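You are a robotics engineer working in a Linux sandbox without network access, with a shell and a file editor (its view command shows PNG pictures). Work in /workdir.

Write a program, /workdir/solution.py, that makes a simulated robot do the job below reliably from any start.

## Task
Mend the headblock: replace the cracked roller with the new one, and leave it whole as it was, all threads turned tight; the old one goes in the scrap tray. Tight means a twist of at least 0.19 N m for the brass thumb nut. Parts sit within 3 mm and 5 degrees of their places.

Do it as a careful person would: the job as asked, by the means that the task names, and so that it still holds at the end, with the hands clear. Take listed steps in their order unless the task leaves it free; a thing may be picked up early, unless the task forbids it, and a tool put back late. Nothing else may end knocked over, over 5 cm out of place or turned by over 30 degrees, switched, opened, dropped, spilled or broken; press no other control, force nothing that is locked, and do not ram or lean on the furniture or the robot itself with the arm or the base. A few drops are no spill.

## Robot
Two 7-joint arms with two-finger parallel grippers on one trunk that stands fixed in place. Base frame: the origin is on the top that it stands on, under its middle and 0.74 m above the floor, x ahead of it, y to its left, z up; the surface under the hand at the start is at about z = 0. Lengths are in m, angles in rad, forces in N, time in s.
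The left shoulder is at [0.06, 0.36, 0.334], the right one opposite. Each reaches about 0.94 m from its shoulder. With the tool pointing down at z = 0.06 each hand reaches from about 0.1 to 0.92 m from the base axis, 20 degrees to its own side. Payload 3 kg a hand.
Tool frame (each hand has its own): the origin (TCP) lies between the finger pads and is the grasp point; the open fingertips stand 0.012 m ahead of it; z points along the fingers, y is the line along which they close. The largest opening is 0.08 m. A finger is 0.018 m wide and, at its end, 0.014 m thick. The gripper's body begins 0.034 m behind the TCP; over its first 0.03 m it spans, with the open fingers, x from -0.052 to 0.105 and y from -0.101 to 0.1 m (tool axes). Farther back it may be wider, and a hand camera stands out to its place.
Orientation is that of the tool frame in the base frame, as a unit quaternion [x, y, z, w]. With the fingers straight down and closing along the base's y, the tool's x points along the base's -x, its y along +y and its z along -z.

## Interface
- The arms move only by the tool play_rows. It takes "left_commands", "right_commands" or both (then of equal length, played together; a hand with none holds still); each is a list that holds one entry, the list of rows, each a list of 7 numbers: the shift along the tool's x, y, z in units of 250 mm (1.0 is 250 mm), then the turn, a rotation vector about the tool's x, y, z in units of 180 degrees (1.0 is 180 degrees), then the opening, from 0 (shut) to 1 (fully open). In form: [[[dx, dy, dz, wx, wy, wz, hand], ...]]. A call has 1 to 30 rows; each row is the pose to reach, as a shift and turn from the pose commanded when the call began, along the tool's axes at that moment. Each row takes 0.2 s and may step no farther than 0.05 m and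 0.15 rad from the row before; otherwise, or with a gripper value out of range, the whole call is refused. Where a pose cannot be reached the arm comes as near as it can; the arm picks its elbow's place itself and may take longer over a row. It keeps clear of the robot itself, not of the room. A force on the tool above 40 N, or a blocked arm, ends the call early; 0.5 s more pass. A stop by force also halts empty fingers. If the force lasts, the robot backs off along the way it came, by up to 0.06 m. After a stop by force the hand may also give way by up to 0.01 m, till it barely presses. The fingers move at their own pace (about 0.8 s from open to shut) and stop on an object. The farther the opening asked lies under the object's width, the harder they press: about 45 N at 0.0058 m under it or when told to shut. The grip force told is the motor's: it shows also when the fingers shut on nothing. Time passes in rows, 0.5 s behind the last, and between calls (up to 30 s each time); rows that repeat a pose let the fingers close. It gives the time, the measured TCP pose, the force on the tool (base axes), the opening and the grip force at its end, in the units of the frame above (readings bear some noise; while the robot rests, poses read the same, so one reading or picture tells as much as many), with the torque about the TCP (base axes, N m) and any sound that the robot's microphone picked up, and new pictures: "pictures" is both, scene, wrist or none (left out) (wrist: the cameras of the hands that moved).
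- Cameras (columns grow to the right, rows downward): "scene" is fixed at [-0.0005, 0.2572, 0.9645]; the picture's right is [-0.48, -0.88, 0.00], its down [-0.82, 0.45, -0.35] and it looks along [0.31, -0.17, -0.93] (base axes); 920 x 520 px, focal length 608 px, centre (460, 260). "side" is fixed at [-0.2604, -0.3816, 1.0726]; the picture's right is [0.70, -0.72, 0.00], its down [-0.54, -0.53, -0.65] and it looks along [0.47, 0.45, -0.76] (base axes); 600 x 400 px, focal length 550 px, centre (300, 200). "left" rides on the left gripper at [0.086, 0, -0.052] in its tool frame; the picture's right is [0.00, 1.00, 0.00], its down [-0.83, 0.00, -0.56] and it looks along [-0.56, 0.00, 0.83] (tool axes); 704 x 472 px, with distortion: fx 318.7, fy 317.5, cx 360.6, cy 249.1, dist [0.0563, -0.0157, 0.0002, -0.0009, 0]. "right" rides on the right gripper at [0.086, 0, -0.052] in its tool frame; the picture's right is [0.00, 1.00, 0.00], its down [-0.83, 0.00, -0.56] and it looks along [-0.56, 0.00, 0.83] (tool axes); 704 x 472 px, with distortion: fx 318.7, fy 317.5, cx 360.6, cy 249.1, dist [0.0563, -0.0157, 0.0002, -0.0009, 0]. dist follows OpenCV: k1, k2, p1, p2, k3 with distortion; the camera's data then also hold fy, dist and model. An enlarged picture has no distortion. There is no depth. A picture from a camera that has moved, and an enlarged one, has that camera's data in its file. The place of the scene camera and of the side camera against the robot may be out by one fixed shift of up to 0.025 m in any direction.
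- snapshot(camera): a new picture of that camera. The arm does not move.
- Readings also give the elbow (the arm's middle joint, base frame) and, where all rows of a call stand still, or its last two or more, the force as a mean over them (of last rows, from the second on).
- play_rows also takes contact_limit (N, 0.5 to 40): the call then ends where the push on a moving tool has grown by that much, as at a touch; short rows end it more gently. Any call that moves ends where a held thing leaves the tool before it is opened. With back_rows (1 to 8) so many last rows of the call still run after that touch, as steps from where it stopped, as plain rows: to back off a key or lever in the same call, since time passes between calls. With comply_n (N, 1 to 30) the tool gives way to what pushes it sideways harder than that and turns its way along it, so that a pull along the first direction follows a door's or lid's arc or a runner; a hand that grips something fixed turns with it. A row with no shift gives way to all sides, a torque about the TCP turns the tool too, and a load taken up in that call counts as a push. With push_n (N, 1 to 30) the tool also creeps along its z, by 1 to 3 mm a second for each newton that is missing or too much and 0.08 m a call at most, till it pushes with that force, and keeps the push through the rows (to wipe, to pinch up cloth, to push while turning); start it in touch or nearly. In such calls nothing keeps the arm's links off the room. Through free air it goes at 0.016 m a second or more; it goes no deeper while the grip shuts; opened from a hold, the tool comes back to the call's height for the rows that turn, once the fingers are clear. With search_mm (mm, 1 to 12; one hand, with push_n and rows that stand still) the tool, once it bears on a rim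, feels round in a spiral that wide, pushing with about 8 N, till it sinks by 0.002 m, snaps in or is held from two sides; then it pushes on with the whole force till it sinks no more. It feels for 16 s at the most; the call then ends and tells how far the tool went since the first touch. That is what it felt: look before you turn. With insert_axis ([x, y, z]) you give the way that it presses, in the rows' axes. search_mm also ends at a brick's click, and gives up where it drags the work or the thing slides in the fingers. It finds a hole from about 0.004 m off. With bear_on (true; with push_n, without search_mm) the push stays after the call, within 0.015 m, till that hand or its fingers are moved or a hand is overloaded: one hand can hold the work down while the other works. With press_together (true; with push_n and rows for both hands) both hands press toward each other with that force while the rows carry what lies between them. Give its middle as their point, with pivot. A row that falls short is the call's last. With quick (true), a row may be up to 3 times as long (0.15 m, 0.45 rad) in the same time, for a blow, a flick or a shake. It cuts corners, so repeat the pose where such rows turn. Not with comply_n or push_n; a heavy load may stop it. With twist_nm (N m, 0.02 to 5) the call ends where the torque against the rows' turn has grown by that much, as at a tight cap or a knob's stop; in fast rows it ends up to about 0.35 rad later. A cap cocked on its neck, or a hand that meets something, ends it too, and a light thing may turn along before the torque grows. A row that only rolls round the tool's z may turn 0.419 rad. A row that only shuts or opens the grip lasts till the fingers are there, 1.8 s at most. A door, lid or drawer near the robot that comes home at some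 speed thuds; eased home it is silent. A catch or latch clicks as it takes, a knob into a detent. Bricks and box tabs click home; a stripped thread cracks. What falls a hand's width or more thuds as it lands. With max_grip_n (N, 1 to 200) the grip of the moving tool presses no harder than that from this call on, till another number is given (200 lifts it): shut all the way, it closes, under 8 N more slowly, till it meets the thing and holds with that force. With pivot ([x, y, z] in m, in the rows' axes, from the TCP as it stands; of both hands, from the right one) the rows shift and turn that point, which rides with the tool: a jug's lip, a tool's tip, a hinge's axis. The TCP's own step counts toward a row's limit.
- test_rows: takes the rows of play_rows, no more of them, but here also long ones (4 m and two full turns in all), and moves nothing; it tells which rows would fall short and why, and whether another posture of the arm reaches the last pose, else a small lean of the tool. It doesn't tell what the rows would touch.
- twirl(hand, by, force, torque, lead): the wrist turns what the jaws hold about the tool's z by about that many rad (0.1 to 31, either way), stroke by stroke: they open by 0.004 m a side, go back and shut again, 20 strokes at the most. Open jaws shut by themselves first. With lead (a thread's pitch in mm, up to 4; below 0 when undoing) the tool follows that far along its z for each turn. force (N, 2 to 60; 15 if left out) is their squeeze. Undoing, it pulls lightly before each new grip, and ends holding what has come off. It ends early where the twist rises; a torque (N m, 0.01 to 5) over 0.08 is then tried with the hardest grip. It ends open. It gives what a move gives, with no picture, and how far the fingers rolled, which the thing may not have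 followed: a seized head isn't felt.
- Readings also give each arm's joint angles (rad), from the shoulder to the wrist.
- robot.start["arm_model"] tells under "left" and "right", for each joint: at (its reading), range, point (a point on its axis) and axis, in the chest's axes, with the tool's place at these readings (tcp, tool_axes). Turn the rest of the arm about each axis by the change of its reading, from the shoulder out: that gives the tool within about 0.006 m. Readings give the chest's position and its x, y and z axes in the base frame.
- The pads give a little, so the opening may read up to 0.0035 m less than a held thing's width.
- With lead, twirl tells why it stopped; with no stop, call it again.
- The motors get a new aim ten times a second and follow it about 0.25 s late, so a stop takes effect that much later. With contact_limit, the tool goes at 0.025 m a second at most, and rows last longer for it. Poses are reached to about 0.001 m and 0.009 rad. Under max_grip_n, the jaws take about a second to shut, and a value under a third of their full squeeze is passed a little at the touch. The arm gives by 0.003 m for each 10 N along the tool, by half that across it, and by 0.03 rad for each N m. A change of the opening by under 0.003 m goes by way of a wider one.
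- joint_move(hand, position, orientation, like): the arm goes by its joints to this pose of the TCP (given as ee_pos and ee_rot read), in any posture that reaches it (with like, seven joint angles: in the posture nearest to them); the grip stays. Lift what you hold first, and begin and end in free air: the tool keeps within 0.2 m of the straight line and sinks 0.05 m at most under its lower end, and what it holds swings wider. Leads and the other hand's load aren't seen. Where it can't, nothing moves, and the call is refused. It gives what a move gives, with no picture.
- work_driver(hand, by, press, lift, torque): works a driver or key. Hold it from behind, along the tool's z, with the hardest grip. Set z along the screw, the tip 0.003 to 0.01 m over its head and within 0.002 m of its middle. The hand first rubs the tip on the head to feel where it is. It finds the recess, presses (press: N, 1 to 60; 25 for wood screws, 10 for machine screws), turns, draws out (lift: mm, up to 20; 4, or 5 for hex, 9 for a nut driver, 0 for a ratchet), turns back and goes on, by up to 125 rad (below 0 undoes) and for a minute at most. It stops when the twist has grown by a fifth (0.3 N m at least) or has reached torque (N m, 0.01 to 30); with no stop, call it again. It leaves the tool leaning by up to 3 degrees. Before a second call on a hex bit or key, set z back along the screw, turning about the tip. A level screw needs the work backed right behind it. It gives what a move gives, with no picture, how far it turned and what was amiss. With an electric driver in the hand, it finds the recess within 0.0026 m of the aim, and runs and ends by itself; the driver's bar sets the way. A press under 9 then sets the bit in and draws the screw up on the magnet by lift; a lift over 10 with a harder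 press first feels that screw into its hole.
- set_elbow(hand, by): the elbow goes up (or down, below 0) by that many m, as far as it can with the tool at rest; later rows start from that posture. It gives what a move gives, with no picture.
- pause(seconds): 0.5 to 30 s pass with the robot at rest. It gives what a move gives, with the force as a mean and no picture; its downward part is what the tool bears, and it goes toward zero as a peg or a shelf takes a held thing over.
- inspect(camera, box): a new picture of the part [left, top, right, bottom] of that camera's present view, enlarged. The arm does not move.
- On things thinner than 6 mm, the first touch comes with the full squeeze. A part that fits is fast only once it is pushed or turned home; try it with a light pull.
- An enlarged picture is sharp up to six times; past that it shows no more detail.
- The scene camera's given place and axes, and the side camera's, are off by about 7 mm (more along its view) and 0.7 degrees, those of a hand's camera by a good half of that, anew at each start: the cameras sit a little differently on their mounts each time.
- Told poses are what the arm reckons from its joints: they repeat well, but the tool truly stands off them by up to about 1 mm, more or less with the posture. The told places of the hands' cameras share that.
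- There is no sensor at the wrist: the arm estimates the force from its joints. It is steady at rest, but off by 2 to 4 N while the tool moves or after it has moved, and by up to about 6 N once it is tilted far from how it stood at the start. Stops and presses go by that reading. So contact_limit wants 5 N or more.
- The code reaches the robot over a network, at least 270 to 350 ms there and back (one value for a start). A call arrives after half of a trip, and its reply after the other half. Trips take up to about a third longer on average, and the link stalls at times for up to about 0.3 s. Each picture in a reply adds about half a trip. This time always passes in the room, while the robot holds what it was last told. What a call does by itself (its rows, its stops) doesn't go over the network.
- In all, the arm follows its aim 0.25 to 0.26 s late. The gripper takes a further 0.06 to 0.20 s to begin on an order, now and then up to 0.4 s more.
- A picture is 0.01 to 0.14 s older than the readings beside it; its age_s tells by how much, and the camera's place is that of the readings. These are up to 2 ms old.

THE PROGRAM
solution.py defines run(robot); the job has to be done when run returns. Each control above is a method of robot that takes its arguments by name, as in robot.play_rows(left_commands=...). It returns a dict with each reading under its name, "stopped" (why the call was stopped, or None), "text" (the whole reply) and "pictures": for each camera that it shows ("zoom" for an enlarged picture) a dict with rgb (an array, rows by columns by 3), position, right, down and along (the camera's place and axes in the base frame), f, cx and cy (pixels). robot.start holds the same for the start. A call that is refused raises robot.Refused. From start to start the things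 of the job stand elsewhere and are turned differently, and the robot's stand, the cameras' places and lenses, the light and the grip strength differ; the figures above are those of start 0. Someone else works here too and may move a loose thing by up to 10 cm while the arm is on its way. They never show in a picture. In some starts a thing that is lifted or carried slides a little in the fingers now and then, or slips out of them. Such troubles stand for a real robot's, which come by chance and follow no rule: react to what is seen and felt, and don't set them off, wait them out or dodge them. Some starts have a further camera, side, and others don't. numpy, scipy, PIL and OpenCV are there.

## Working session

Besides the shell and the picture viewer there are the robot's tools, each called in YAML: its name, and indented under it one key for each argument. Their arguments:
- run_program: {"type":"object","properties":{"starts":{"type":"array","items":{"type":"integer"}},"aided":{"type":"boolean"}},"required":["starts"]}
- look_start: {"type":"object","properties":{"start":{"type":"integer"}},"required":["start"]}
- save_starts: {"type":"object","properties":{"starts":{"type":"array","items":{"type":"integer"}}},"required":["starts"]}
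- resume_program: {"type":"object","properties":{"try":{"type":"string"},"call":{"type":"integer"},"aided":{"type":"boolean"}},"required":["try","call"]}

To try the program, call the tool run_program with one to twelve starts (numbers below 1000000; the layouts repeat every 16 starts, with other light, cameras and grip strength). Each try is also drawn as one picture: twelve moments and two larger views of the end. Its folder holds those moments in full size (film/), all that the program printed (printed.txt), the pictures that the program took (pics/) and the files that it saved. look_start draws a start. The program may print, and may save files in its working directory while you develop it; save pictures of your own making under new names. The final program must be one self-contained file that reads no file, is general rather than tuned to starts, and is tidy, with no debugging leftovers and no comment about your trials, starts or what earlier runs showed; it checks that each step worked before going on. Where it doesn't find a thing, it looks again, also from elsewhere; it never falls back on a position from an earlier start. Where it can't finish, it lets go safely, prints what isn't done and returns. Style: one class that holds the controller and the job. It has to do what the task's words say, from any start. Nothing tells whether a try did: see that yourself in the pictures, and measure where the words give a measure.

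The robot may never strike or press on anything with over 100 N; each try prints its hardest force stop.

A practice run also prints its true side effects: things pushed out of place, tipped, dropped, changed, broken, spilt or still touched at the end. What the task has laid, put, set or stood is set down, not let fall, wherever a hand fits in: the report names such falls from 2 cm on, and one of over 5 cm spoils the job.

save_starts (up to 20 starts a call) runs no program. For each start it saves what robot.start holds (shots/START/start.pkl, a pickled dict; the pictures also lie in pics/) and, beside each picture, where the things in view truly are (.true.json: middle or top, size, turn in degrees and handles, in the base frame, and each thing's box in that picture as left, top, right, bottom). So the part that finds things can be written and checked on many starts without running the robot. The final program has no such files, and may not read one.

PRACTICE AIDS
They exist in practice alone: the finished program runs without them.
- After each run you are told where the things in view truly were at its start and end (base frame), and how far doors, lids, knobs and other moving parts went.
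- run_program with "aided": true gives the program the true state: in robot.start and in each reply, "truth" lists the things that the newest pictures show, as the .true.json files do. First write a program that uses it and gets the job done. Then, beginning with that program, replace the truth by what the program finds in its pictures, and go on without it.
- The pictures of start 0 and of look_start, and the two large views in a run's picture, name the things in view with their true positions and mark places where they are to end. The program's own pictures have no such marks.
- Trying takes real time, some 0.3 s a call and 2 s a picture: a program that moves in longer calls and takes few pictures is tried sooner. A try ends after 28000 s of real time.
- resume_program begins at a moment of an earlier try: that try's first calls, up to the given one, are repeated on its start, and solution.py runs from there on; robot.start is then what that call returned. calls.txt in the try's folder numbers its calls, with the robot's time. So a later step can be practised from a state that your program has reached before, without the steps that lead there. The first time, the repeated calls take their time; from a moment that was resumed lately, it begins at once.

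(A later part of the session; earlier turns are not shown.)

run_program:
  starts: [268,269,270,271,272,273,274,275,276,277,278,279]

```text
start 268: the program ran to its end; ended at 1111 s after 470 calls; force stops 0; side effects: none; picture: runs/059_start268/film.png
truly, at the start (base frame, m): headblock middle [0.25, 0.123, 0.035], turned -80.0 degrees; new roller middle [0.367, 0.246, 0.01], turned -110.0 degrees; head cover middle [0.25, 0.123, 0.053], turned -80.0 degrees; brass thumb nut middle [0.237, 0.2, 0.065], turned -80.0 degrees; brass thumb nut middle [0.263, 0.046, 0.065], turned -80.0 degrees; cracked roller middle [0.244, 0.085, 0.034], turned -80.0 degrees; scrap tray top [0.282, -0.089, 0.004], turned -108.0 degrees; green tile block middle [0.56, 0.46, 0.048], turned 89.0 degrees; green tour shirt middle [0.343, 0.591, 0.032], its own corners (two of the hem, then the upper outer ends) [[0.264, 0.587, 0.001], [0.336, 0.595, 0.001], [0.392, 0.493, 0.001], [0.288, 0.668, 0.001]], the middle of its top edge [0.427, 0.569, 0.005], 20% lying open; headblock leaflet middle [0.542, 0.154, 0.133], turned -88.0 degrees; step two key middle [0.485, 0.789, 0.123], slid to -0.0 (shut 0.0, open 0.003); step one key middle [0.443, 0.789, 0.123], slid to -0.0 (shut 0.0, open 0.003); step three key middle [0.527, 0.789, 0.123], slid to -0.0 (shut 0.0, open 0.003); step four key middle [0.569, 0.789, 0.123], slid to -0.0 (shut 0.0, open 0.003); step five key middle [0.611, 0.789, 0.123], slid to -0.0 (shut 0.0, open 0.003); green spares tray middle [0.272, 0.324, 0.006], turned -90.0 degrees
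truly, at the end (base frame, m): headblock middle [0.253, 0.118, 0.035], turned -77.0 degrees; new roller middle [0.249, 0.081, 0.034], turned -135.0 degrees; head cover middle [0.253, 0.118, 0.052], turned -77.0 degrees; brass thumb nut middle [0.235, 0.194, 0.065], turned -115.0 degrees; brass thumb nut middle [0.27, 0.042, 0.065], turned -61.0 degrees; cracked roller middle [0.283, -0.087, 0.014], turned -116.0 degrees; scrap tray top [0.282, -0.089, 0.004], turned -108.0 degrees; scrap tray middle [0.282, -0.089, 0.014], turned -108.0 degrees; red tour shirt middle [0.337, -0.369, 0.032], its own corners (two of the hem, then the upper outer ends) [[0.416, -0.365, 0.001], [0.344, -0.373, 0.001], [0.288, -0.271, 0.001], [0.392, -0.446, 0.001]], the middle of its top edge [0.253, -0.347, 0.005], 20% lying open; headblock leaflet middle [0.542, 0.154, 0.133], turned -88.0 degrees; green tile block middle [0.56, 0.46, 0.048], turned 89.0 degrees; red pedal lead middle [0.305, -0.491, -0.009]; green spares tray middle [0.272, 0.324, 0.006], turned -90.0 degrees; step four key middle [0.569, 0.789, 0.123], slid to -0.0 (shut 0.0, open 0.003)
truly, parts that move: step two key slides from 0 (shut) to 3 (open) mm: -0 at the start, -0 to -0 on the way, -0 at the end; step one key slides from 0 (shut) to 3 (open) mm: -0 at the start, -0 to -0 on the way, -0 at the end; step three key slides from 0 (shut) to 3 (open) mm: -0 at the start, -0 to -0 on the way, -0 at the end; step four key slides from 0 (shut) to 3 (open) mm: -0 at the start, -0 to -0 on the way, -0 at the end; step five key slides from 0 (shut) to 3 (open) mm: -0 at the start, -0 to -0 on the way, -0 at the end
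take off the first nut: the nut slipped out of the fingers.
The headblock is mended.

start 269: the program ran to its end; ended at 980 s after 430 calls; force stops 0; side effects: none; picture: runs/059_start269/film.png
truly, at the start (base frame, m): headblock middle [0.303, -0.039, 0.035], turned -137.0 degrees; new roller middle [0.124, 0.157, 0.01], turned 144.0 degrees; head cover middle [0.303, -0.039, 0.053], turned -137.0 degrees; brass thumb nut middle [0.361, 0.014, 0.065], turned -137.0 degrees; brass thumb nut middle [0.246, -0.092, 0.065], turned -137.0 degrees; cracked roller middle [0.268, -0.054, 0.034], turned -137.0 degrees; scrap tray top [0.296, -0.313, 0.004], turned -116.0 degrees; green tile block middle [0.56, 0.26, 0.048], turned 89.0 degrees; headblock leaflet middle [0.543, -0.022, 0.133], turned -86.0 degrees; red tour shirt middle [0.337, -0.569, 0.032], its own corners (two of the hem, then the upper outer ends) [[0.416, -0.565, 0.001], [0.344, -0.573, 0.001], [0.288, -0.471, 0.001], [0.392, -0.646, 0.001]], the middle of its top edge [0.253, -0.547, 0.005], 20% lying open; scrap tray middle [0.296, -0.313, 0.014], turned -116.0 degrees; red pedal plug middle [0.593, -0.69, -0.005], turned 92.0 degrees; yellow pedal plug middle [0.593, -0.707, -0.005], turned -125.0 degrees
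truly, at the end (base frame, m): headblock middle [0.303, -0.038, 0.035], turned -138.0 degrees; new roller middle [0.268, -0.053, 0.034], turned 175.0 degrees; head cover middle [0.303, -0.038, 0.052], turned -137.0 degrees; brass thumb nut middle [0.361, 0.014, 0.065], turned -113.0 degrees; brass thumb nut middle [0.245, -0.09, 0.065], turned 144.0 degrees; cracked roller middle [0.295, -0.311, 0.014], turned -115.0 degrees; scrap tray top [0.296, -0.314, 0.004], turned -116.0 degrees; scrap tray middle [0.296, -0.314, 0.014], turned -116.0 degrees; red tour shirt middle [0.337, -0.569, 0.032], its own corners (two of the hem, then the upper outer ends) [[0.416, -0.565, 0.001], [0.344, -0.573, 0.001], [0.288, -0.471, 0.001], [0.392, -0.646, 0.001]], the middle of its top edge [0.253, -0.547, 0.005], 20% lying open; headblock leaflet middle [0.543, -0.022, 0.133], turned -86.0 degrees; red pedal lead middle [0.305, -0.691, -0.009]; yellow pedal lead middle [0.305, -0.707, -0.009]
truly, parts that move: step four key slides from 0 (shut) to 3 (open) mm: -0 at the start, -0 to -0 on the way, -0 at the end; step three key slides from 0 (shut) to 3 (open) mm: -0 at the start, -0 to -0 on the way, -0 at the end; step two key slides from 0 (shut) to 3 (open) mm: -0 at the start, -0 to -0 on the way, -0 at the end; step one key slides from 0 (shut) to 3 (open) mm: -0 at the start, -0 to -0 on the way, -0 at the end; step five key slides from 0 (shut) to 3 (open) mm: -0 at the start, -0 to -0 on the way, -0 at the end; drum machine tempo knob turns from 0 (shut) to 270 (open) degrees: 135 at the start, 135 to 135 on the way, 135 at the end; drum machine voice knob turns from 0 (shut) to 120 (open) degrees: 0 at the start, 0 to 0 on the way, 0 at the end; drum machine power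 switch turns from -7 (shut) to 7 (open) degrees: -7 at the start, -7 to -7 on the way, -7 at the end
The headblock is mended.

start 270: the program ran to its end; ended at 1003 s after 414 calls; force stops 0; side effects: none; picture: runs/059_start270/film.png
truly, at the start (base frame, m): headblock middle [0.267, 0.136, 0.035], turned -106.0 degrees; new roller middle [0.295, 0.352, 0.014], turned -165.0 degrees; head cover middle [0.267, 0.136, 0.053], turned -106.0 degrees; brass thumb nut middle [0.288, 0.211, 0.065], turned -106.0 degrees; brass thumb nut middle [0.245, 0.061, 0.065], turned -106.0 degrees; cracked roller middle [0.245, 0.105, 0.034], turned -106.0 degrees; scrap tray top [0.291, -0.128, 0.004], turned -57.0 degrees; headblock leaflet middle [0.532, 0.141, 0.133], turned -99.0 degrees; green tile block middle [0.56, 0.46, 0.048], turned 89.0 degrees; green tour shirt middle [0.343, 0.591, 0.032], its own corners (two of the hem, then the upper outer ends) [[0.264, 0.587, 0.001], [0.336, 0.595, 0.001], [0.392, 0.493, 0.001], [0.288, 0.668, 0.001]], the middle of its top edge [0.427, 0.569, 0.005], 20% lying open; step one key middle [0.443, 0.789, 0.123], slid to -0.0 (shut 0.0, open 0.003); step two key middle [0.485, 0.789, 0.123], slid to -0.0 (shut 0.0, open 0.003); step three key middle [0.527, 0.789, 0.123], slid to -0.0 (shut 0.0, open 0.003); green spares tray middle [0.319, 0.383, 0.006], turned -96.0 degrees; step four key middle [0.569, 0.789, 0.123], slid to -0.0 (shut 0.0, open 0.003); step five key middle [0.611, 0.789, 0.123], slid to -0.0 (shut 0.0, open 0.003)
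truly, at the end (base frame, m): headblock middle [0.267, 0.136, 0.035], turned -106.0 degrees; new roller middle [0.245, 0.105, 0.034], turned -120.0 degrees; head cover middle [0.267, 0.137, 0.052], turned -105.0 degrees; brass thumb nut middle [0.288, 0.211, 0.065], turned -25.0 degrees; brass thumb nut middle [0.246, 0.061, 0.065], turned -98.0 degrees; cracked roller middle [0.291, -0.129, 0.014], turned -55.0 degrees; scrap tray top [0.291, -0.128, 0.004], turned -57.0 degrees; scrap tray middle [0.291, -0.128, 0.014], turned -57.0 degrees; red tour shirt middle [0.337, -0.369, 0.032], its own corners (two of the hem, then the upper outer ends) [[0.416, -0.365, 0.001], [0.344, -0.373, 0.001], [0.288, -0.271, 0.001], [0.392, -0.446, 0.001]], the middle of its top edge [0.253, -0.347, 0.005], 20% lying open; headblock leaflet middle [0.532, 0.141, 0.133], turned -99.0 degrees; green tile block middle [0.56, 0.46, 0.048], turned 89.0 degrees; step four key middle [0.569, 0.789, 0.123], slid to -0.0 (shut 0.0, open 0.003)
truly, parts that move: step one key slides from 0 (shut) to 3 (open) mm: -0 at the start, -0 to -0 on the way, -0 at the end; step two key slides from 0 (shut) to 3 (open) mm: -0 at the start, -0 to -0 on the way, -0 at the end; step three key slides from 0 (shut) to 3 (open) mm: -0 at the start, -0 to -0 on the way, -0 at the end; step four key slides from 0 (shut) to 3 (open) mm: -0 at the start, -0 to -0 on the way, -0 at the end; step five key slides from 0 (shut) to 3 (open) mm: -0 at the start, -0 to -0 on the way, -0 at the end; fourth a synthesiser key turns from 0 (shut) to 4 (open) degrees: -0 at the start, -0 to -0 on the way, -0 at the end; fourth b synthesiser key turns from 0 (shut) to 4 (open) degrees: -0 at the start, -0 to -0 on the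 way, -0 at the end; fifth c synthesiser key turns from 0 (shut) to 4 (open) degrees: -0 at the start, -0 to -0 on the way, -0 at the end
The headblock is mended.

start 271: the program ran to its end; ended at 1314 s after 603 calls; force stops 0; side effects: none; picture: runs/059_start271/film.png
truly, at the start (base frame, m): headblock middle [0.213, 0.116, 0.035], turned -76.0 degrees; new roller middle [0.332, 0.354, 0.01], turned 139.0 degrees; head cover middle [0.213, 0.116, 0.053], turned -76.0 degrees; brass thumb nut middle [0.194, 0.192, 0.065], turned -76.0 degrees; brass thumb nut middle [0.231, 0.04, 0.065], turned -76.0 degrees; cracked roller middle [0.209, 0.078, 0.034], turned -76.0 degrees; scrap tray top [0.274, -0.143, 0.004], turned -77.0 degrees; headblock leaflet middle [0.498, 0.123, 0.133], turned -98.0 degrees; green tile block middle [0.51, 0.46, 0.048], turned 89.0 degrees; scrap tray middle [0.274, -0.143, 0.014], turned -77.0 degrees; green tour shirt middle [0.293, 0.591, 0.032], its own corners (two of the hem, then the upper outer ends) [[0.214, 0.587, 0.001], [0.286, 0.595, 0.001], [0.342, 0.493, 0.001], [0.238, 0.668, 0.001]], the middle of its top edge [0.377, 0.569, 0.005], 20% lying open; step four key middle [0.519, 0.789, 0.123], slid to -0.0 (shut 0.0, open 0.003); step three key middle [0.477, 0.789, 0.123], slid to -0.0 (shut 0.0, open 0.003); step five key middle [0.561, 0.789, 0.123], slid to -0.0 (shut 0.0, open 0.003); step two key middle [0.435, 0.789, 0.123], slid to -0.0 (shut 0.0, open 0.003); step six key middle [0.603, 0.789, 0.123], slid to -0.0 (shut 0.0, open 0.003)
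truly, at the end (base frame, m): headblock middle [0.213, 0.114, 0.035], turned -76.0 degrees; new roller middle [0.21, 0.076, 0.034], turned -143.0 degrees; head cover middle [0.213, 0.114, 0.052], turned -76.0 degrees; brass thumb nut middle [0.194, 0.189, 0.065], turned -34.0 degrees; brass thumb nut middle [0.232, 0.038, 0.065], turned 123.0 degrees; cracked roller middle [0.29, -0.138, 0.014], turned -55.0 degrees; scrap tray top [0.274, -0.143, 0.004], turned -77.0 degrees; scrap tray middle [0.274, -0.143, 0.014], turned -77.0 degrees; red tour shirt middle [0.287, -0.369, 0.032], its own corners (two of the hem, then the upper outer ends) [[0.366, -0.365, 0.001], [0.294, -0.373, 0.001], [0.238, -0.271, 0.001], [0.342, -0.446, 0.001]], the middle of its top edge [0.203, -0.347, 0.005], 20% lying open; headblock leaflet middle [0.498, 0.123, 0.133], turned -98.0 degrees; red pedal lead middle [0.255, -0.491, -0.009]; yellow pedal lead middle [0.255, -0.507, -0.009]; green pedal lead middle [0.255, -0.523, -0.009]; green tile block middle [0.51, 0.46, 0.048], turned 89.0 degrees; step five key middle [0.561, 0.789, 0.123], slid to -0.0 (shut 0.0, open 0.003); step six key middle [0.603, 0.789, 0.123], slid to -0.0 (shut 0.0, open 0.003)
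truly, parts that move: step four key slides from 0 (shut) to 3 (open) mm: -0 at the start, -0 to -0 on the way, -0 at the end; step three key slides from 0 (shut) to 3 (open) mm: -0 at the start, -0 to -0 on the way, -0 at the end; step five key slides from 0 (shut) to 3 (open) mm: -0 at the start, -0 to -0 on the way, -0 at the end; step two key slides from 0 (shut) to 3 (open) mm: -0 at the start, -0 to -0 on the way, -0 at the end; step six key slides from 0 (shut) to 3 (open) mm: -0 at the start, -0 to -0 on the way, -0 at the end; step one key slides from 0 (shut) to 3 (open) mm: -0 at the start, -0 to -0 on the way, -0 at the end
take off the second nut: the nut slipped out of the fingers.
put the cover on: the cover slipped out of the fingers.
put the cover on: the cover slipped out of the fingers.
put the cover on: the cover slipped out of the fingers.
The headblock is mended.

start 272: the program ran to its end; ended at 1006 s after 408 calls; force stops 0; side effects: none; picture: runs/059_start272/film.png
truly, at the start (base frame, m): headblock middle [0.311, 0.155, 0.035], turned -96.0 degrees; new roller middle [0.209, 0.159, 0.01], turned -91.0 degrees; head cover middle [0.311, 0.155, 0.053], turned -96.0 degrees; brass thumb nut middle [0.319, 0.233, 0.065], turned -96.0 degrees; brass thumb nut middle [0.303, 0.078, 0.065], turned -96.0 degrees; cracked roller middle [0.296, 0.121, 0.034], turned -96.0 degrees; scrap tray top [0.183, -0.045, 0.004], turned -176.0 degrees; green tile block middle [0.51, 0.46, 0.048], turned 89.0 degrees; headblock leaflet middle [0.501, 0.133, 0.133], turned -88.0 degrees; green tour shirt middle [0.293, 0.591, 0.032], its own corners (two of the hem, then the upper outer ends) [[0.214, 0.587, 0.001], [0.286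, 0.595, 0.001], [0.342, 0.493, 0.001], [0.238, 0.668, 0.001]], the middle of its top edge [0.377, 0.569, 0.005], 20% lying open; step three key middle [0.477, 0.789, 0.123], slid to -0.0 (shut 0.0, open 0.003); step four key middle [0.519, 0.789, 0.123], slid to -0.0 (shut 0.0, open 0.003); step two key middle [0.435, 0.789, 0.123], slid to -0.0 (shut 0.0, open 0.003); step five key middle [0.561, 0.789, 0.123], slid to -0.0 (shut 0.0, open 0.003); step one key middle [0.393, 0.789, 0.123], slid to -0.0 (shut 0.0, open 0.003); step six key middle [0.603, 0.789, 0.123], slid to -0.0 (shut 0.0, open 0.003)
truly, at the end (base frame, m): headblock middle [0.312, 0.154, 0.035], turned -95.0 degrees; new roller middle [0.296, 0.119, 0.034], turned -126.0 degrees; head cover middle [0.312, 0.153, 0.052], turned -95.0 degrees; brass thumb nut middle [0.319, 0.232, 0.065], turned -179.0 degrees; brass thumb nut middle [0.304, 0.076, 0.065], turned -108.0 degrees; cracked roller middle [0.182, -0.044, 0.014], turned -115.0 degrees; scrap tray top [0.183, -0.045, 0.004], turned -176.0 degrees; scrap tray middle [0.183, -0.045, 0.014], turned -176.0 degrees; headblock leaflet middle [0.501, 0.133, 0.133], turned -88.0 degrees; red tour shirt middle [0.287, -0.369, 0.032], its own corners (two of the hem, then the upper outer ends) [[0.366, -0.365, 0.001], [0.294, -0.373, 0.001], [0.238, -0.271, 0.001], [0.342, -0.446, 0.001]], the middle of its top edge [0.203, -0.347, 0.005], 20% lying open; green spares tray middle [0.22, 0.361, 0.006], turned -78.0 degrees; green tile block middle [0.51, 0.46, 0.048], turned 89.0 degrees; step five key middle [0.561, 0.789, 0.123], slid to -0.0 (shut 0.0, open 0.003); step six key middle [0.603, 0.789, 0.123], slid to -0.0 (shut 0.0, open 0.003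)
truly, parts that move: step three key slides from 0 (shut) to 3 (open) mm: -0 at the start, -0 to -0 on the way, -0 at the end; step four key slides from 0 (shut) to 3 (open) mm: -0 at the start, -0 to -0 on the way, -0 at the end; step two key slides from 0 (shut) to 3 (open) mm: -0 at the start, -0 to -0 on the way, -0 at the end; step five key slides from 0 (shut) to 3 (open) mm: -0 at the start, -0 to -0 on the way, -0 at the end; step one key slides from 0 (shut) to 3 (open) mm: -0 at the start, -0 to -0 on the way, -0 at the end; step six key slides from 0 (shut) to 3 (open) mm: -0 at the start, -0 to -0 on the way, -0 at the end
The headblock is mended.

start 273: the program ran to its end; ended at 1054 s after 446 calls; force stops 0; side effects: none; picture: runs/059_start273/film.png
truly, at the start (base frame, m): headblock middle [0.308, 0.093, 0.035], turned -122.0 degrees; new roller middle [0.303, 0.262, 0.01], turned -50.0 degrees; head cover middle [0.308, 0.093, 0.053], turned -122.0 degrees; brass thumb nut middle [0.35, 0.159, 0.065], turned -122.0 degrees; brass thumb nut middle [0.267, 0.027, 0.065], turned -122.0 degrees; cracked roller middle [0.279, 0.069, 0.034], turned -122.0 degrees; scrap tray top [0.308, -0.149, 0.004], turned -90.0 degrees; green tile block middle [0.56, 0.46, 0.048], turned 89.0 degrees; headblock leaflet middle [0.544, 0.193, 0.133], turned -97.0 degrees; green spares tray middle [0.304, 0.376, 0.006], turned -94.0 degrees; green tour shirt middle [0.343, 0.591, 0.032], its own corners (two of the hem, then the upper outer ends) [[0.264, 0.587, 0.001], [0.336, 0.595, 0.001], [0.392, 0.493, 0.001], [0.288, 0.668, 0.001]], the middle of its top edge [0.427, 0.569, 0.005], 20% lying open; scrap tray middle [0.308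, -0.149, 0.014], turned -90.0 degrees
truly, at the end (base frame, m): headblock middle [0.308, 0.091, 0.035], turned -121.0 degrees; new roller middle [0.279, 0.067, 0.034], turned -20.0 degrees; head cover middle [0.309, 0.092, 0.052], turned -121.0 degrees; brass thumb nut middle [0.349, 0.158, 0.065], turned -108.0 degrees; brass thumb nut middle [0.268, 0.025, 0.065], turned -65.0 degrees; cracked roller middle [0.309, -0.148, 0.014], turned 155.0 degrees; scrap tray top [0.308, -0.149, 0.004], turned -90.0 degrees; scrap tray middle [0.308, -0.149, 0.014], turned -90.0 degrees; red tour shirt middle [0.337, -0.369, 0.032], its own corners (two of the hem, then the upper outer ends) [[0.416, -0.365, 0.001], [0.344, -0.373, 0.001], [0.288, -0.271, 0.001], [0.392, -0.446, 0.001]], the middle of its top edge [0.253, -0.347, 0.005], 20% lying open; red pedal lead middle [0.305, -0.491, -0.009]; yellow pedal lead middle [0.305, -0.507, -0.009]; green pedal lead middle [0.305, -0.523, -0.009]; headblock leaflet middle [0.544, 0.193, 0.133], turned -97.0 degrees; blue pedal lead middle [0.305, -0.54, -0.009]; green tile block middle [0.56, 0.46, 0.048], turned 89.0 degrees
put the new roller on: the new roller slipped out of the fingers.
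The headblock is mended.

start 274: the program ran to its end; ended at 1179 s after 518 calls; force stops 0; side effects: none; picture: runs/059_start274/film.png
truly, at the start (base frame, m): headblock middle [0.366, 0.168, 0.035], turned -88.0 degrees; new roller middle [0.256, 0.208, 0.01], turned -175.0 degrees; head cover middle [0.366, 0.168, 0.053], turned -88.0 degrees; brass thumb nut middle [0.363, 0.246, 0.065], turned -88.0 degrees; brass thumb nut middle [0.369, 0.09, 0.065], turned -88.0 degrees; cracked roller middle [0.355, 0.131, 0.034], turned -88.0 degrees; scrap tray top [0.288, -0.103, 0.004], turned 72.0 degrees; headblock leaflet middle [0.538, 0.107, 0.133], turned -90.0 degrees; green tile block middle [0.56, 0.46, 0.048], turned 89.0 degrees; green tour shirt middle [0.343, 0.591, 0.032], its own corners (two of the hem, then the upper outer ends) [[0.264, 0.587, 0.001], [0.336, 0.595, 0.001], [0.392, 0.493, 0.001], [0.288, 0.668, 0.001]], the middle of its top edge [0.427, 0.569, 0.005], 20% lying open; step one key middle [0.443, 0.789, 0.123], slid to -0.0 (shut 0.0, open 0.003); step two key middle [0.485, 0.789, 0.123], slid to -0.0 (shut 0.0, open 0.003); step three key middle [0.527, 0.789, 0.123], slid to -0.0 (shut 0.0, open 0.003); step four key middle [0.569, 0.789, 0.123], slid to -0.0 (shut 0.0, open 0.003); step five key middle [0.611, 0.789, 0.123], slid to -0.0 (shut 0.0, open 0.003); fifth c synthesiser key middle [0.275, 0.795, 0.124], turned to -0.0 degrees (shut 0.0, open 4.0)
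truly, at the end (base frame, m): headblock middle [0.367, 0.168, 0.035], turned -88.0 degrees; new roller middle [0.356, 0.132, 0.034], turned 149.0 degrees; head cover middle [0.367, 0.168, 0.052], turned -88.0 degrees; brass thumb nut middle [0.364, 0.246, 0.065], turned -31.0 degrees; brass thumb nut middle [0.37, 0.09, 0.065], turned -89.0 degrees; cracked roller middle [0.289, -0.102, 0.014], turned -115.0 degrees; scrap tray top [0.288, -0.103, 0.004], turned 72.0 degrees; scrap tray middle [0.288, -0.103, 0.014], turned 72.0 degrees; red tour shirt middle [0.337, -0.369, 0.032], its own corners (two of the hem, then the upper outer ends) [[0.416, -0.365, 0.001], [0.344, -0.373, 0.001], [0.288, -0.271, 0.001], [0.392, -0.446, 0.001]], the middle of its top edge [0.253, -0.347, 0.005], 20% lying open; headblock leaflet middle [0.538, 0.107, 0.133], turned -90.0 degrees; red pedal lead middle [0.305, -0.491, -0.009]; green tile block middle [0.56, 0.46, 0.048], turned 89.0 degrees; yellow pedal lead middle [0.305, -0.507, -0.009]; step four key middle [0.569, 0.789, 0.123], slid to -0.0 (shut 0.0, open 0.003)
truly, parts that move: step one key slides from 0 (shut) to 3 (open) mm: -0 at the start, -0 to -0 on the way, -0 at the end; step two key slides from 0 (shut) to 3 (open) mm: -0 at the start, -0 to -0 on the way, -0 at the end; step three key slides from 0 (shut) to 3 (open) mm: -0 at the start, -0 to -0 on the way, -0 at the end; step four key slides from 0 (shut) to 3 (open) mm: -0 at the start, -0 to -0 on the way, -0 at the end; step five key slides from 0 (shut) to 3 (open) mm: -0 at the start, -0 to -0 on the way, -0 at the end; fifth c synthesiser key turns from 0 (shut) to 4 (open) degrees: -0 at the start, -0 to -0 on the way, -0 at the end
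take off the first nut: the nut slipped out of the fingers.
do up the first nut: the nut slipped out of the fingers.
The headblock is mended.

start 275: the program ran to its end; ended at 1075 s after 472 calls; force stops 0; side effects: none; picture: runs/059_start275/film.png
truly, at the start (base frame, m): headblock middle [0.236, 0.025, 0.035], turned -87.0 degrees; new roller middle [0.066, 0.143, 0.01], turned 16.0 degrees; head cover middle [0.236, 0.025, 0.053], turned -87.0 degrees; brass thumb nut middle [0.232, 0.103, 0.065], turned -87.0 degrees; brass thumb nut middle [0.241, -0.053, 0.065], turned -87.0 degrees; cracked roller middle [0.226, -0.011, 0.034], turned -87.0 degrees; scrap tray top [0.236, -0.183, 0.004], turned -84.0 degrees; green tile block middle [0.56, 0.36, 0.048], turned 89.0 degrees; headblock leaflet middle [0.482, -0.008, 0.133], turned -79.0 degrees; red tour shirt middle [0.337, -0.469, 0.032], its own corners (two of the hem, then the upper outer ends) [[0.416, -0.465, 0.001], [0.344, -0.473, 0.001], [0.288, -0.371, 0.001], [0.392, -0.546, 0.001]], the middle of its top edge [0.253, -0.447, 0.005], 20% lying open; scrap tray middle [0.236, -0.183, 0.014], turned -84.0 degrees; red pedal plug middle [0.593, -0.59, -0.005], turned 92.0 degrees
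truly, at the end (base frame, m): headblock middle [0.236, 0.025, 0.035], turned -87.0 degrees; new roller middle [0.226, -0.012, 0.034], turned -23.0 degrees; head cover middle [0.236, 0.025, 0.052], turned -87.0 degrees; brass thumb nut middle [0.232, 0.103, 0.065], turned -53.0 degrees; brass thumb nut middle [0.241, -0.053, 0.065], turned -143.0 degrees; cracked roller middle [0.237, -0.182, 0.014], turned -85.0 degrees; scrap tray top [0.237, -0.183, 0.004], turned -84.0 degrees; scrap tray middle [0.237, -0.183, 0.014], turned -84.0 degrees; headblock leaflet middle [0.482, -0.008, 0.133], turned -79.0 degrees; red tour shirt middle [0.337, -0.469, 0.032], its own corners (two of the hem, then the upper outer ends) [[0.416, -0.465, 0.001], [0.344, -0.473, 0.001], [0.288, -0.371, 0.001], [0.392, -0.546, 0.001]], the middle of its top edge [0.253, -0.447, 0.005], 20% lying open
truly, parts that move: step four key slides from 0 (shut) to 3 (open) mm: -0 at the start, -0 to -0 on the way, -0 at the end; step five key slides from 0 (shut) to 3 (open) mm: -0 at the start, -0 to -0 on the way, -0 at the end; step three key slides from 0 (shut) to 3 (open) mm: -0 at the start, -0 to -0 on the way, -0 at the end; step six key slides from 0 (shut) to 3 (open) mm: -0 at the start, -0 to -0 on the way, -0 at the end; step two key slides from 0 (shut) to 3 (open) mm: -0 at the start, -0 to -0 on the way, -0 at the end; step seven key slides from 0 (shut) to 3 (open) mm: -0 at the start, -0 to -0 on the way, -0 at the end; step one key slides from 0 (shut) to 3 (open) mm: -0 at the start, -0 to -0 on the way, -0 at the end; drum machine tempo knob turns from 0 (shut) to 270 (open) degrees: 135 at the start, 135 to 135 on the way, 135 at the end
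put the cover on: the cover slipped out of the fingers.
The headblock is mended.

start 276: the program ran to its end; ended at 990 s after 432 calls; force stops 0; side effects: none; picture: runs/059_start276/film.png
truly, at the start (base frame, m): headblock middle [0.337, -0.009, 0.035], turned -89.0 degrees; new roller middle [0.235, 0.133, 0.01], turned -106.0 degrees; head cover middle [0.337, -0.009, 0.053], turned -89.0 degrees; brass thumb nut middle [0.337, 0.069, 0.065], turned -89.0 degrees; brass thumb nut middle [0.338, -0.087, 0.065], turned -89.0 degrees; cracked roller middle [0.326, -0.045, 0.034], turned -89.0 degrees; scrap tray top [0.147, -0.086, 0.004], turned -61.0 degrees; headblock leaflet middle [0.543, -0.045, 0.133], turned -86.0 degrees; green tile block middle [0.56, 0.36, 0.048], turned 89.0 degrees; green spares tray middle [0.326, 0.263, 0.006], turned -107.0 degrees; red tour shirt middle [0.337, -0.469, 0.032], its own corners (two of the hem, then the upper outer ends) [[0.416, -0.465, 0.001], [0.344, -0.473, 0.001], [0.288, -0.371, 0.001], [0.392, -0.546, 0.001]], the middle of its top edge [0.253, -0.447, 0.005], 20% lying open
truly, at the end (base frame, m): headblock middle [0.336, -0.009, 0.035], turned -89.0 degrees; new roller middle [0.325, -0.045, 0.034], turned -141.0 degrees; head cover middle [0.337, -0.008, 0.052], turned -89.0 degrees; brass thumb nut middle [0.336, 0.069, 0.065], turned -52.0 degrees; brass thumb nut middle [0.337, -0.087, 0.065], turned -168.0 degrees; cracked roller middle [0.147, -0.085, 0.014], turned 125.0 degrees; scrap tray top [0.147, -0.086, 0.004], turned -61.0 degrees; scrap tray middle [0.147, -0.086, 0.014], turned -61.0 degrees; green spares tray middle [0.326, 0.263, 0.006],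 turned -107.0 degrees; headblock leaflet middle [0.543, -0.045, 0.133], turned -86.0 degrees
The headblock is mended.

start 277: the program ran to its end; ended at 1008 s after 409 calls; force stops 0; side effects: none; picture: runs/059_start277/film.png
truly, at the start (base frame, m): headblock middle [0.216, 0.125, 0.035], turned -92.0 degrees; new roller middle [0.229, 0.34, 0.014], turned 18.0 degrees; head cover middle [0.216, 0.125, 0.053], turned -92.0 degrees; brass thumb nut middle [0.219, 0.203, 0.065], turned -92.0 degrees; brass thumb nut middle [0.214, 0.047, 0.065], turned -92.0 degrees; cracked roller middle [0.204, 0.089, 0.034], turned -92.0 degrees; scrap tray top [0.229, -0.089, 0.004], turned -65.0 degrees; headblock leaflet middle [0.463, 0.12, 0.133], turned -84.0 degrees; green tour shirt middle [0.343, 0.591, 0.032], its own corners (two of the hem, then the upper outer ends) [[0.264, 0.587, 0.001], [0.336, 0.595, 0.001], [0.392, 0.493, 0.001], [0.288, 0.668, 0.001]], the middle of its top edge [0.427, 0.569, 0.005], 20% lying open; green tile block middle [0.56, 0.46, 0.048], turned 89.0 degrees; step one key middle [0.443, 0.789, 0.123], slid to -0.0 (shut 0.0, open 0.003); step two key middle [0.485, 0.789, 0.123], slid to -0.0 (shut 0.0, open 0.003); step three key middle [0.527, 0.789, 0.123], slid to -0.0 (shut 0.0, open 0.003); green spares tray middle [0.265, 0.34, 0.006], turned -90.0 degrees; step four key middle [0.569, 0.789, 0.123], slid to -0.0 (shut 0.0, open 0.003); plectrum tin middle [0.14, 0.5, 0.008], turned -87.0 degrees
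truly, at the end (base frame, m): headblock middle [0.215, 0.121, 0.035], turned -91.0 degrees; new roller middle [0.202, 0.086, 0.034], turned -18.0 degrees; head cover middle [0.215, 0.122, 0.052], turned -91.0 degrees; brass thumb nut middle [0.216, 0.199, 0.065], turned -59.0 degrees; brass thumb nut middle [0.213, 0.043, 0.065], turned -101.0 degrees; cracked roller middle [0.229, -0.087, 0.014], turned -175.0 degrees; scrap tray top [0.229, -0.089, 0.004], turned -65.0 degrees; scrap tray middle [0.229, -0.089, 0.014], turned -65.0 degrees; headblock leaflet middle [0.463, 0.12, 0.133], turned -84.0 degrees; green tile block middle [0.56, 0.46, 0.048], turned 89.0 degrees; step four key middle [0.569, 0.789, 0.123], slid to -0.0 (shut 0.0, open 0.003); step five key middle [0.611, 0.789, 0.123], slid to -0.0 (shut 0.0, open 0.003)
truly, parts that move: step one key slides from 0 (shut) to 3 (open) mm: -0 at the start, -0 to -0 on the way, -0 at the end; step two key slides from 0 (shut) to 3 (open) mm: -0 at the start, -0 to -0 on the way, -0 at the end; step three key slides from 0 (shut) to 3 (open) mm: -0 at the start, -0 to -0 on the way, -0 at the end; step four key slides from 0 (shut) to 3 (open) mm: -0 at the start, -0 to -0 on the way, -0 at the end; step five key slides from 0 (shut) to 3 (open) mm: -0 at the start, -0 to -0 on the way, -0 at the end
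The headblock is mended.

start 278: the program ran to its end; ended at 1116 s after 467 calls; force stops 0; side effects: none; picture: runs/059_start278/film.png
truly, at the start (base frame, m): headblock middle [0.165, 0.107, 0.035], turned -70.0 degrees; new roller middle [0.288, 0.086, 0.01], turned 168.0 degrees; head cover middle [0.165, 0.107, 0.053], turned -70.0 degrees; brass thumb nut middle [0.138, 0.18, 0.065], turned -70.0 degrees; brass thumb nut middle [0.191, 0.033, 0.065], turned -70.0 degrees; cracked roller middle [0.166, 0.069, 0.034], turned -70.0 degrees; scrap tray top [0.285, -0.171, 0.004], turned -78.0 degrees; headblock leaflet middle [0.533, 0.051, 0.133], turned -110.0 degrees; green tile block middle [0.56, 0.41, 0.048], turned 89.0 degrees; green tour shirt middle [0.343, 0.541, 0.032], its own corners (two of the hem, then the upper outer ends) [[0.264, 0.537, 0.001], [0.336, 0.545, 0.001], [0.392, 0.443, 0.001], [0.288, 0.618, 0.001]], the middle of its top edge [0.427, 0.519, 0.005], 20% lying open; step two key middle [0.485, 0.739, 0.123], slid to -0.0 (shut 0.0, open 0.003); step three key middle [0.527, 0.739, 0.123], slid to -0.0 (shut 0.0, open 0.003); step one key middle [0.443, 0.739, 0.123], slid to -0.0 (shut 0.0, open 0.003); step four key middle [0.569, 0.739, 0.123], slid to -0.0 (shut 0.0, open 0.003); step five key middle [0.611, 0.739, 0.123], slid to -0.0 (shut 0.0, open 0.003); step six key middle [0.653, 0.739, 0.123], slid to -0.0 (shut 0.0, open 0.003)
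truly, at the end (base frame, m): headblock middle [0.164, 0.105, 0.035], turned -71.0 degrees; new roller middle [0.165, 0.067, 0.034], turned 88.0 degrees; head cover middle [0.164, 0.105, 0.052], turned -70.0 degrees; brass thumb nut middle [0.138, 0.179, 0.065], turned 110.0 degrees; brass thumb nut middle [0.19, 0.032, 0.065], turned -81.0 degrees; cracked roller middle [0.288, -0.169, 0.014], turned -56.0 degrees; scrap tray top [0.285, -0.171, 0.004], turned -78.0 degrees; scrap tray middle [0.285, -0.171, 0.014], turned -78.0 degrees; red tour shirt middle [0.337, -0.419, 0.032], its own corners (two of the hem, then the upper outer ends) [[0.416, -0.415, 0.001], [0.344, -0.423, 0.001], [0.288, -0.321, 0.001], [0.392, -0.496, 0.001]], the middle of its top edge [0.253, -0.397, 0.005], 20% lying open; headblock leaflet middle [0.533, 0.051, 0.133], turned -110.0 degrees; step four key middle [0.569, 0.739, 0.123], slid to -0.0 (shut 0.0, open 0.003); step five key middle [0.611, 0.739, 0.123], slid to -0.0 (shut 0.0, open 0.003); step three key middle [0.527, 0.739, 0.123], slid to -0.0 (shut 0.0, open 0.003); step six key middle [0.653, 0.739, 0.123], slid to -0.0 (shut 0.0, open 0.003); step two key middle [0.485, 0.739, 0.123], slid to -0.0 (shut 0.0, open 0.003); step seven key middle [0.695, 0.739, 0.123], slid to -0.0 (shut 0.0, open 0.003)
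truly, parts that move: step two key slides from 0 (shut) to 3 (open) mm: -0 at the start, -0 to -0 on the way, -0 at the end; step three key slides from 0 (shut) to 3 (open) mm: -0 at the start, -0 to -0 on the way, -0 at the end; step one key slides from 0 (shut) to 3 (open) mm: -0 at the start, -0 to -0 on the way, -0 at the end; step four key slides from 0 (shut) to 3 (open) mm: -0 at the start, -0 to -0 on the way, -0 at the end; step five key slides from 0 (shut) to 3 (open) mm: -0 at the start, -0 to -0 on the way, -0 at the end; step six key slides from 0 (shut) to 3 (open) mm: -0 at the start, -0 to -0 on the way, -0 at the end; step seven key slides from 0 (shut) to 3 (open) mm: -0 at the start, -0 to -0 on the way, -0 at the end
The headblock is mended.

start 279: the program ran to its end; ended at 1430 s after 640 calls; force stops 1, the hardest at 40 N; side effects: none; picture: runs/059_start279/film.png
truly, at the start (base frame, m): headblock middle [0.165, 0.152, 0.035], turned -85.0 degrees; new roller middle [0.357, 0.175, 0.01], turned -49.0 degrees; head cover middle [0.165, 0.152, 0.053], turned -85.0 degrees; brass thumb nut middle [0.158, 0.23, 0.065], turned -85.0 degrees; brass thumb nut middle [0.172, 0.074, 0.065], turned -85.0 degrees; cracked roller middle [0.156, 0.115, 0.034], turned -85.0 degrees; scrap tray top [0.32, -0.002, 0.004], turned 0.0 degrees; headblock leaflet middle [0.541, 0.1, 0.133], turned -98.0 degrees; green tile block middle [0.56, 0.46, 0.048], turned 89.0 degrees; green tour shirt middle [0.343, 0.591, 0.032], its own corners (two of the hem, then the upper outer ends) [[0.264, 0.587, 0.001], [0.336, 0.595, 0.001], [0.392, 0.493, 0.001], [0.288, 0.668, 0.001]], the middle of its top edge [0.427, 0.569,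 0.005], 20% lying open; scrap tray middle [0.32, -0.002, 0.014], turned 0.0 degrees; step one key middle [0.443, 0.789, 0.123], slid to -0.0 (shut 0.0, open 0.003); step two key middle [0.485, 0.789, 0.123], slid to -0.0 (shut 0.0, open 0.003); step three key middle [0.527, 0.789, 0.123], slid to -0.0 (shut 0.0, open 0.003); green spares tray middle [0.318, 0.375, 0.006], turned -88.0 degrees; step four key middle [0.569, 0.789, 0.123], slid to -0.0 (shut 0.0, open 0.003)
truly, at the end (base frame, m): headblock middle [0.166, 0.152, 0.035], turned -85.0 degrees; new roller middle [0.158, 0.115, 0.034], turned -84.0 degrees; head cover middle [0.167, 0.152, 0.052], turned -84.0 degrees; brass thumb nut middle [0.159, 0.23, 0.065], turned -10.0 degrees; brass thumb nut middle [0.174, 0.075, 0.065], turned -139.0 degrees; cracked roller middle [0.321, 0.0, 0.014], turned -115.0 degrees; scrap tray top [0.32, -0.002, 0.004], turned 0.0 degrees; scrap tray middle [0.32, -0.002, 0.014], turned 0.0 degrees; headblock leaflet middle [0.541, 0.1, 0.133], turned -98.0 degrees; red tour shirt middle [0.337, -0.369, 0.032], its own corners (two of the hem, then the upper outer ends) [[0.416, -0.365, 0.001], [0.344, -0.373, 0.001], [0.288, -0.271, 0.001], [0.392, -0.446, 0.001]], the middle of its top edge [0.253, -0.347, 0.005], 20% lying open; green spares tray middle [0.318, 0.375, 0.006], turned -88.0 degrees; green tile block middle [0.56, 0.46, 0.048], turned 89.0 degrees; step four key middle [0.569, 0.789, 0.123], slid to -0.0 (shut 0.0, open 0.003)
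truly, parts that move: step one key slides from 0 (shut) to 3 (open) mm: -0 at the start, -0 to -0 on the way, -0 at the end; step two key slides from 0 (shut) to 3 (open) mm: -0 at the start, -0 to -0 on the way, -0 at the end; step three key slides from 0 (shut) to 3 (open) mm: -0 at the start, -0 to -0 on the way, -0 at the end; step four key slides from 0 (shut) to 3 (open) mm: -0 at the start, -0 to -0 on the way, -0 at the end; step five key slides from 0 (shut) to 3 (open) mm: -0 at the start, -0 to -0 on the way, -0 at the end
do up the first nut: the fingers meet something beside the nut.
The headblock is mended.
```

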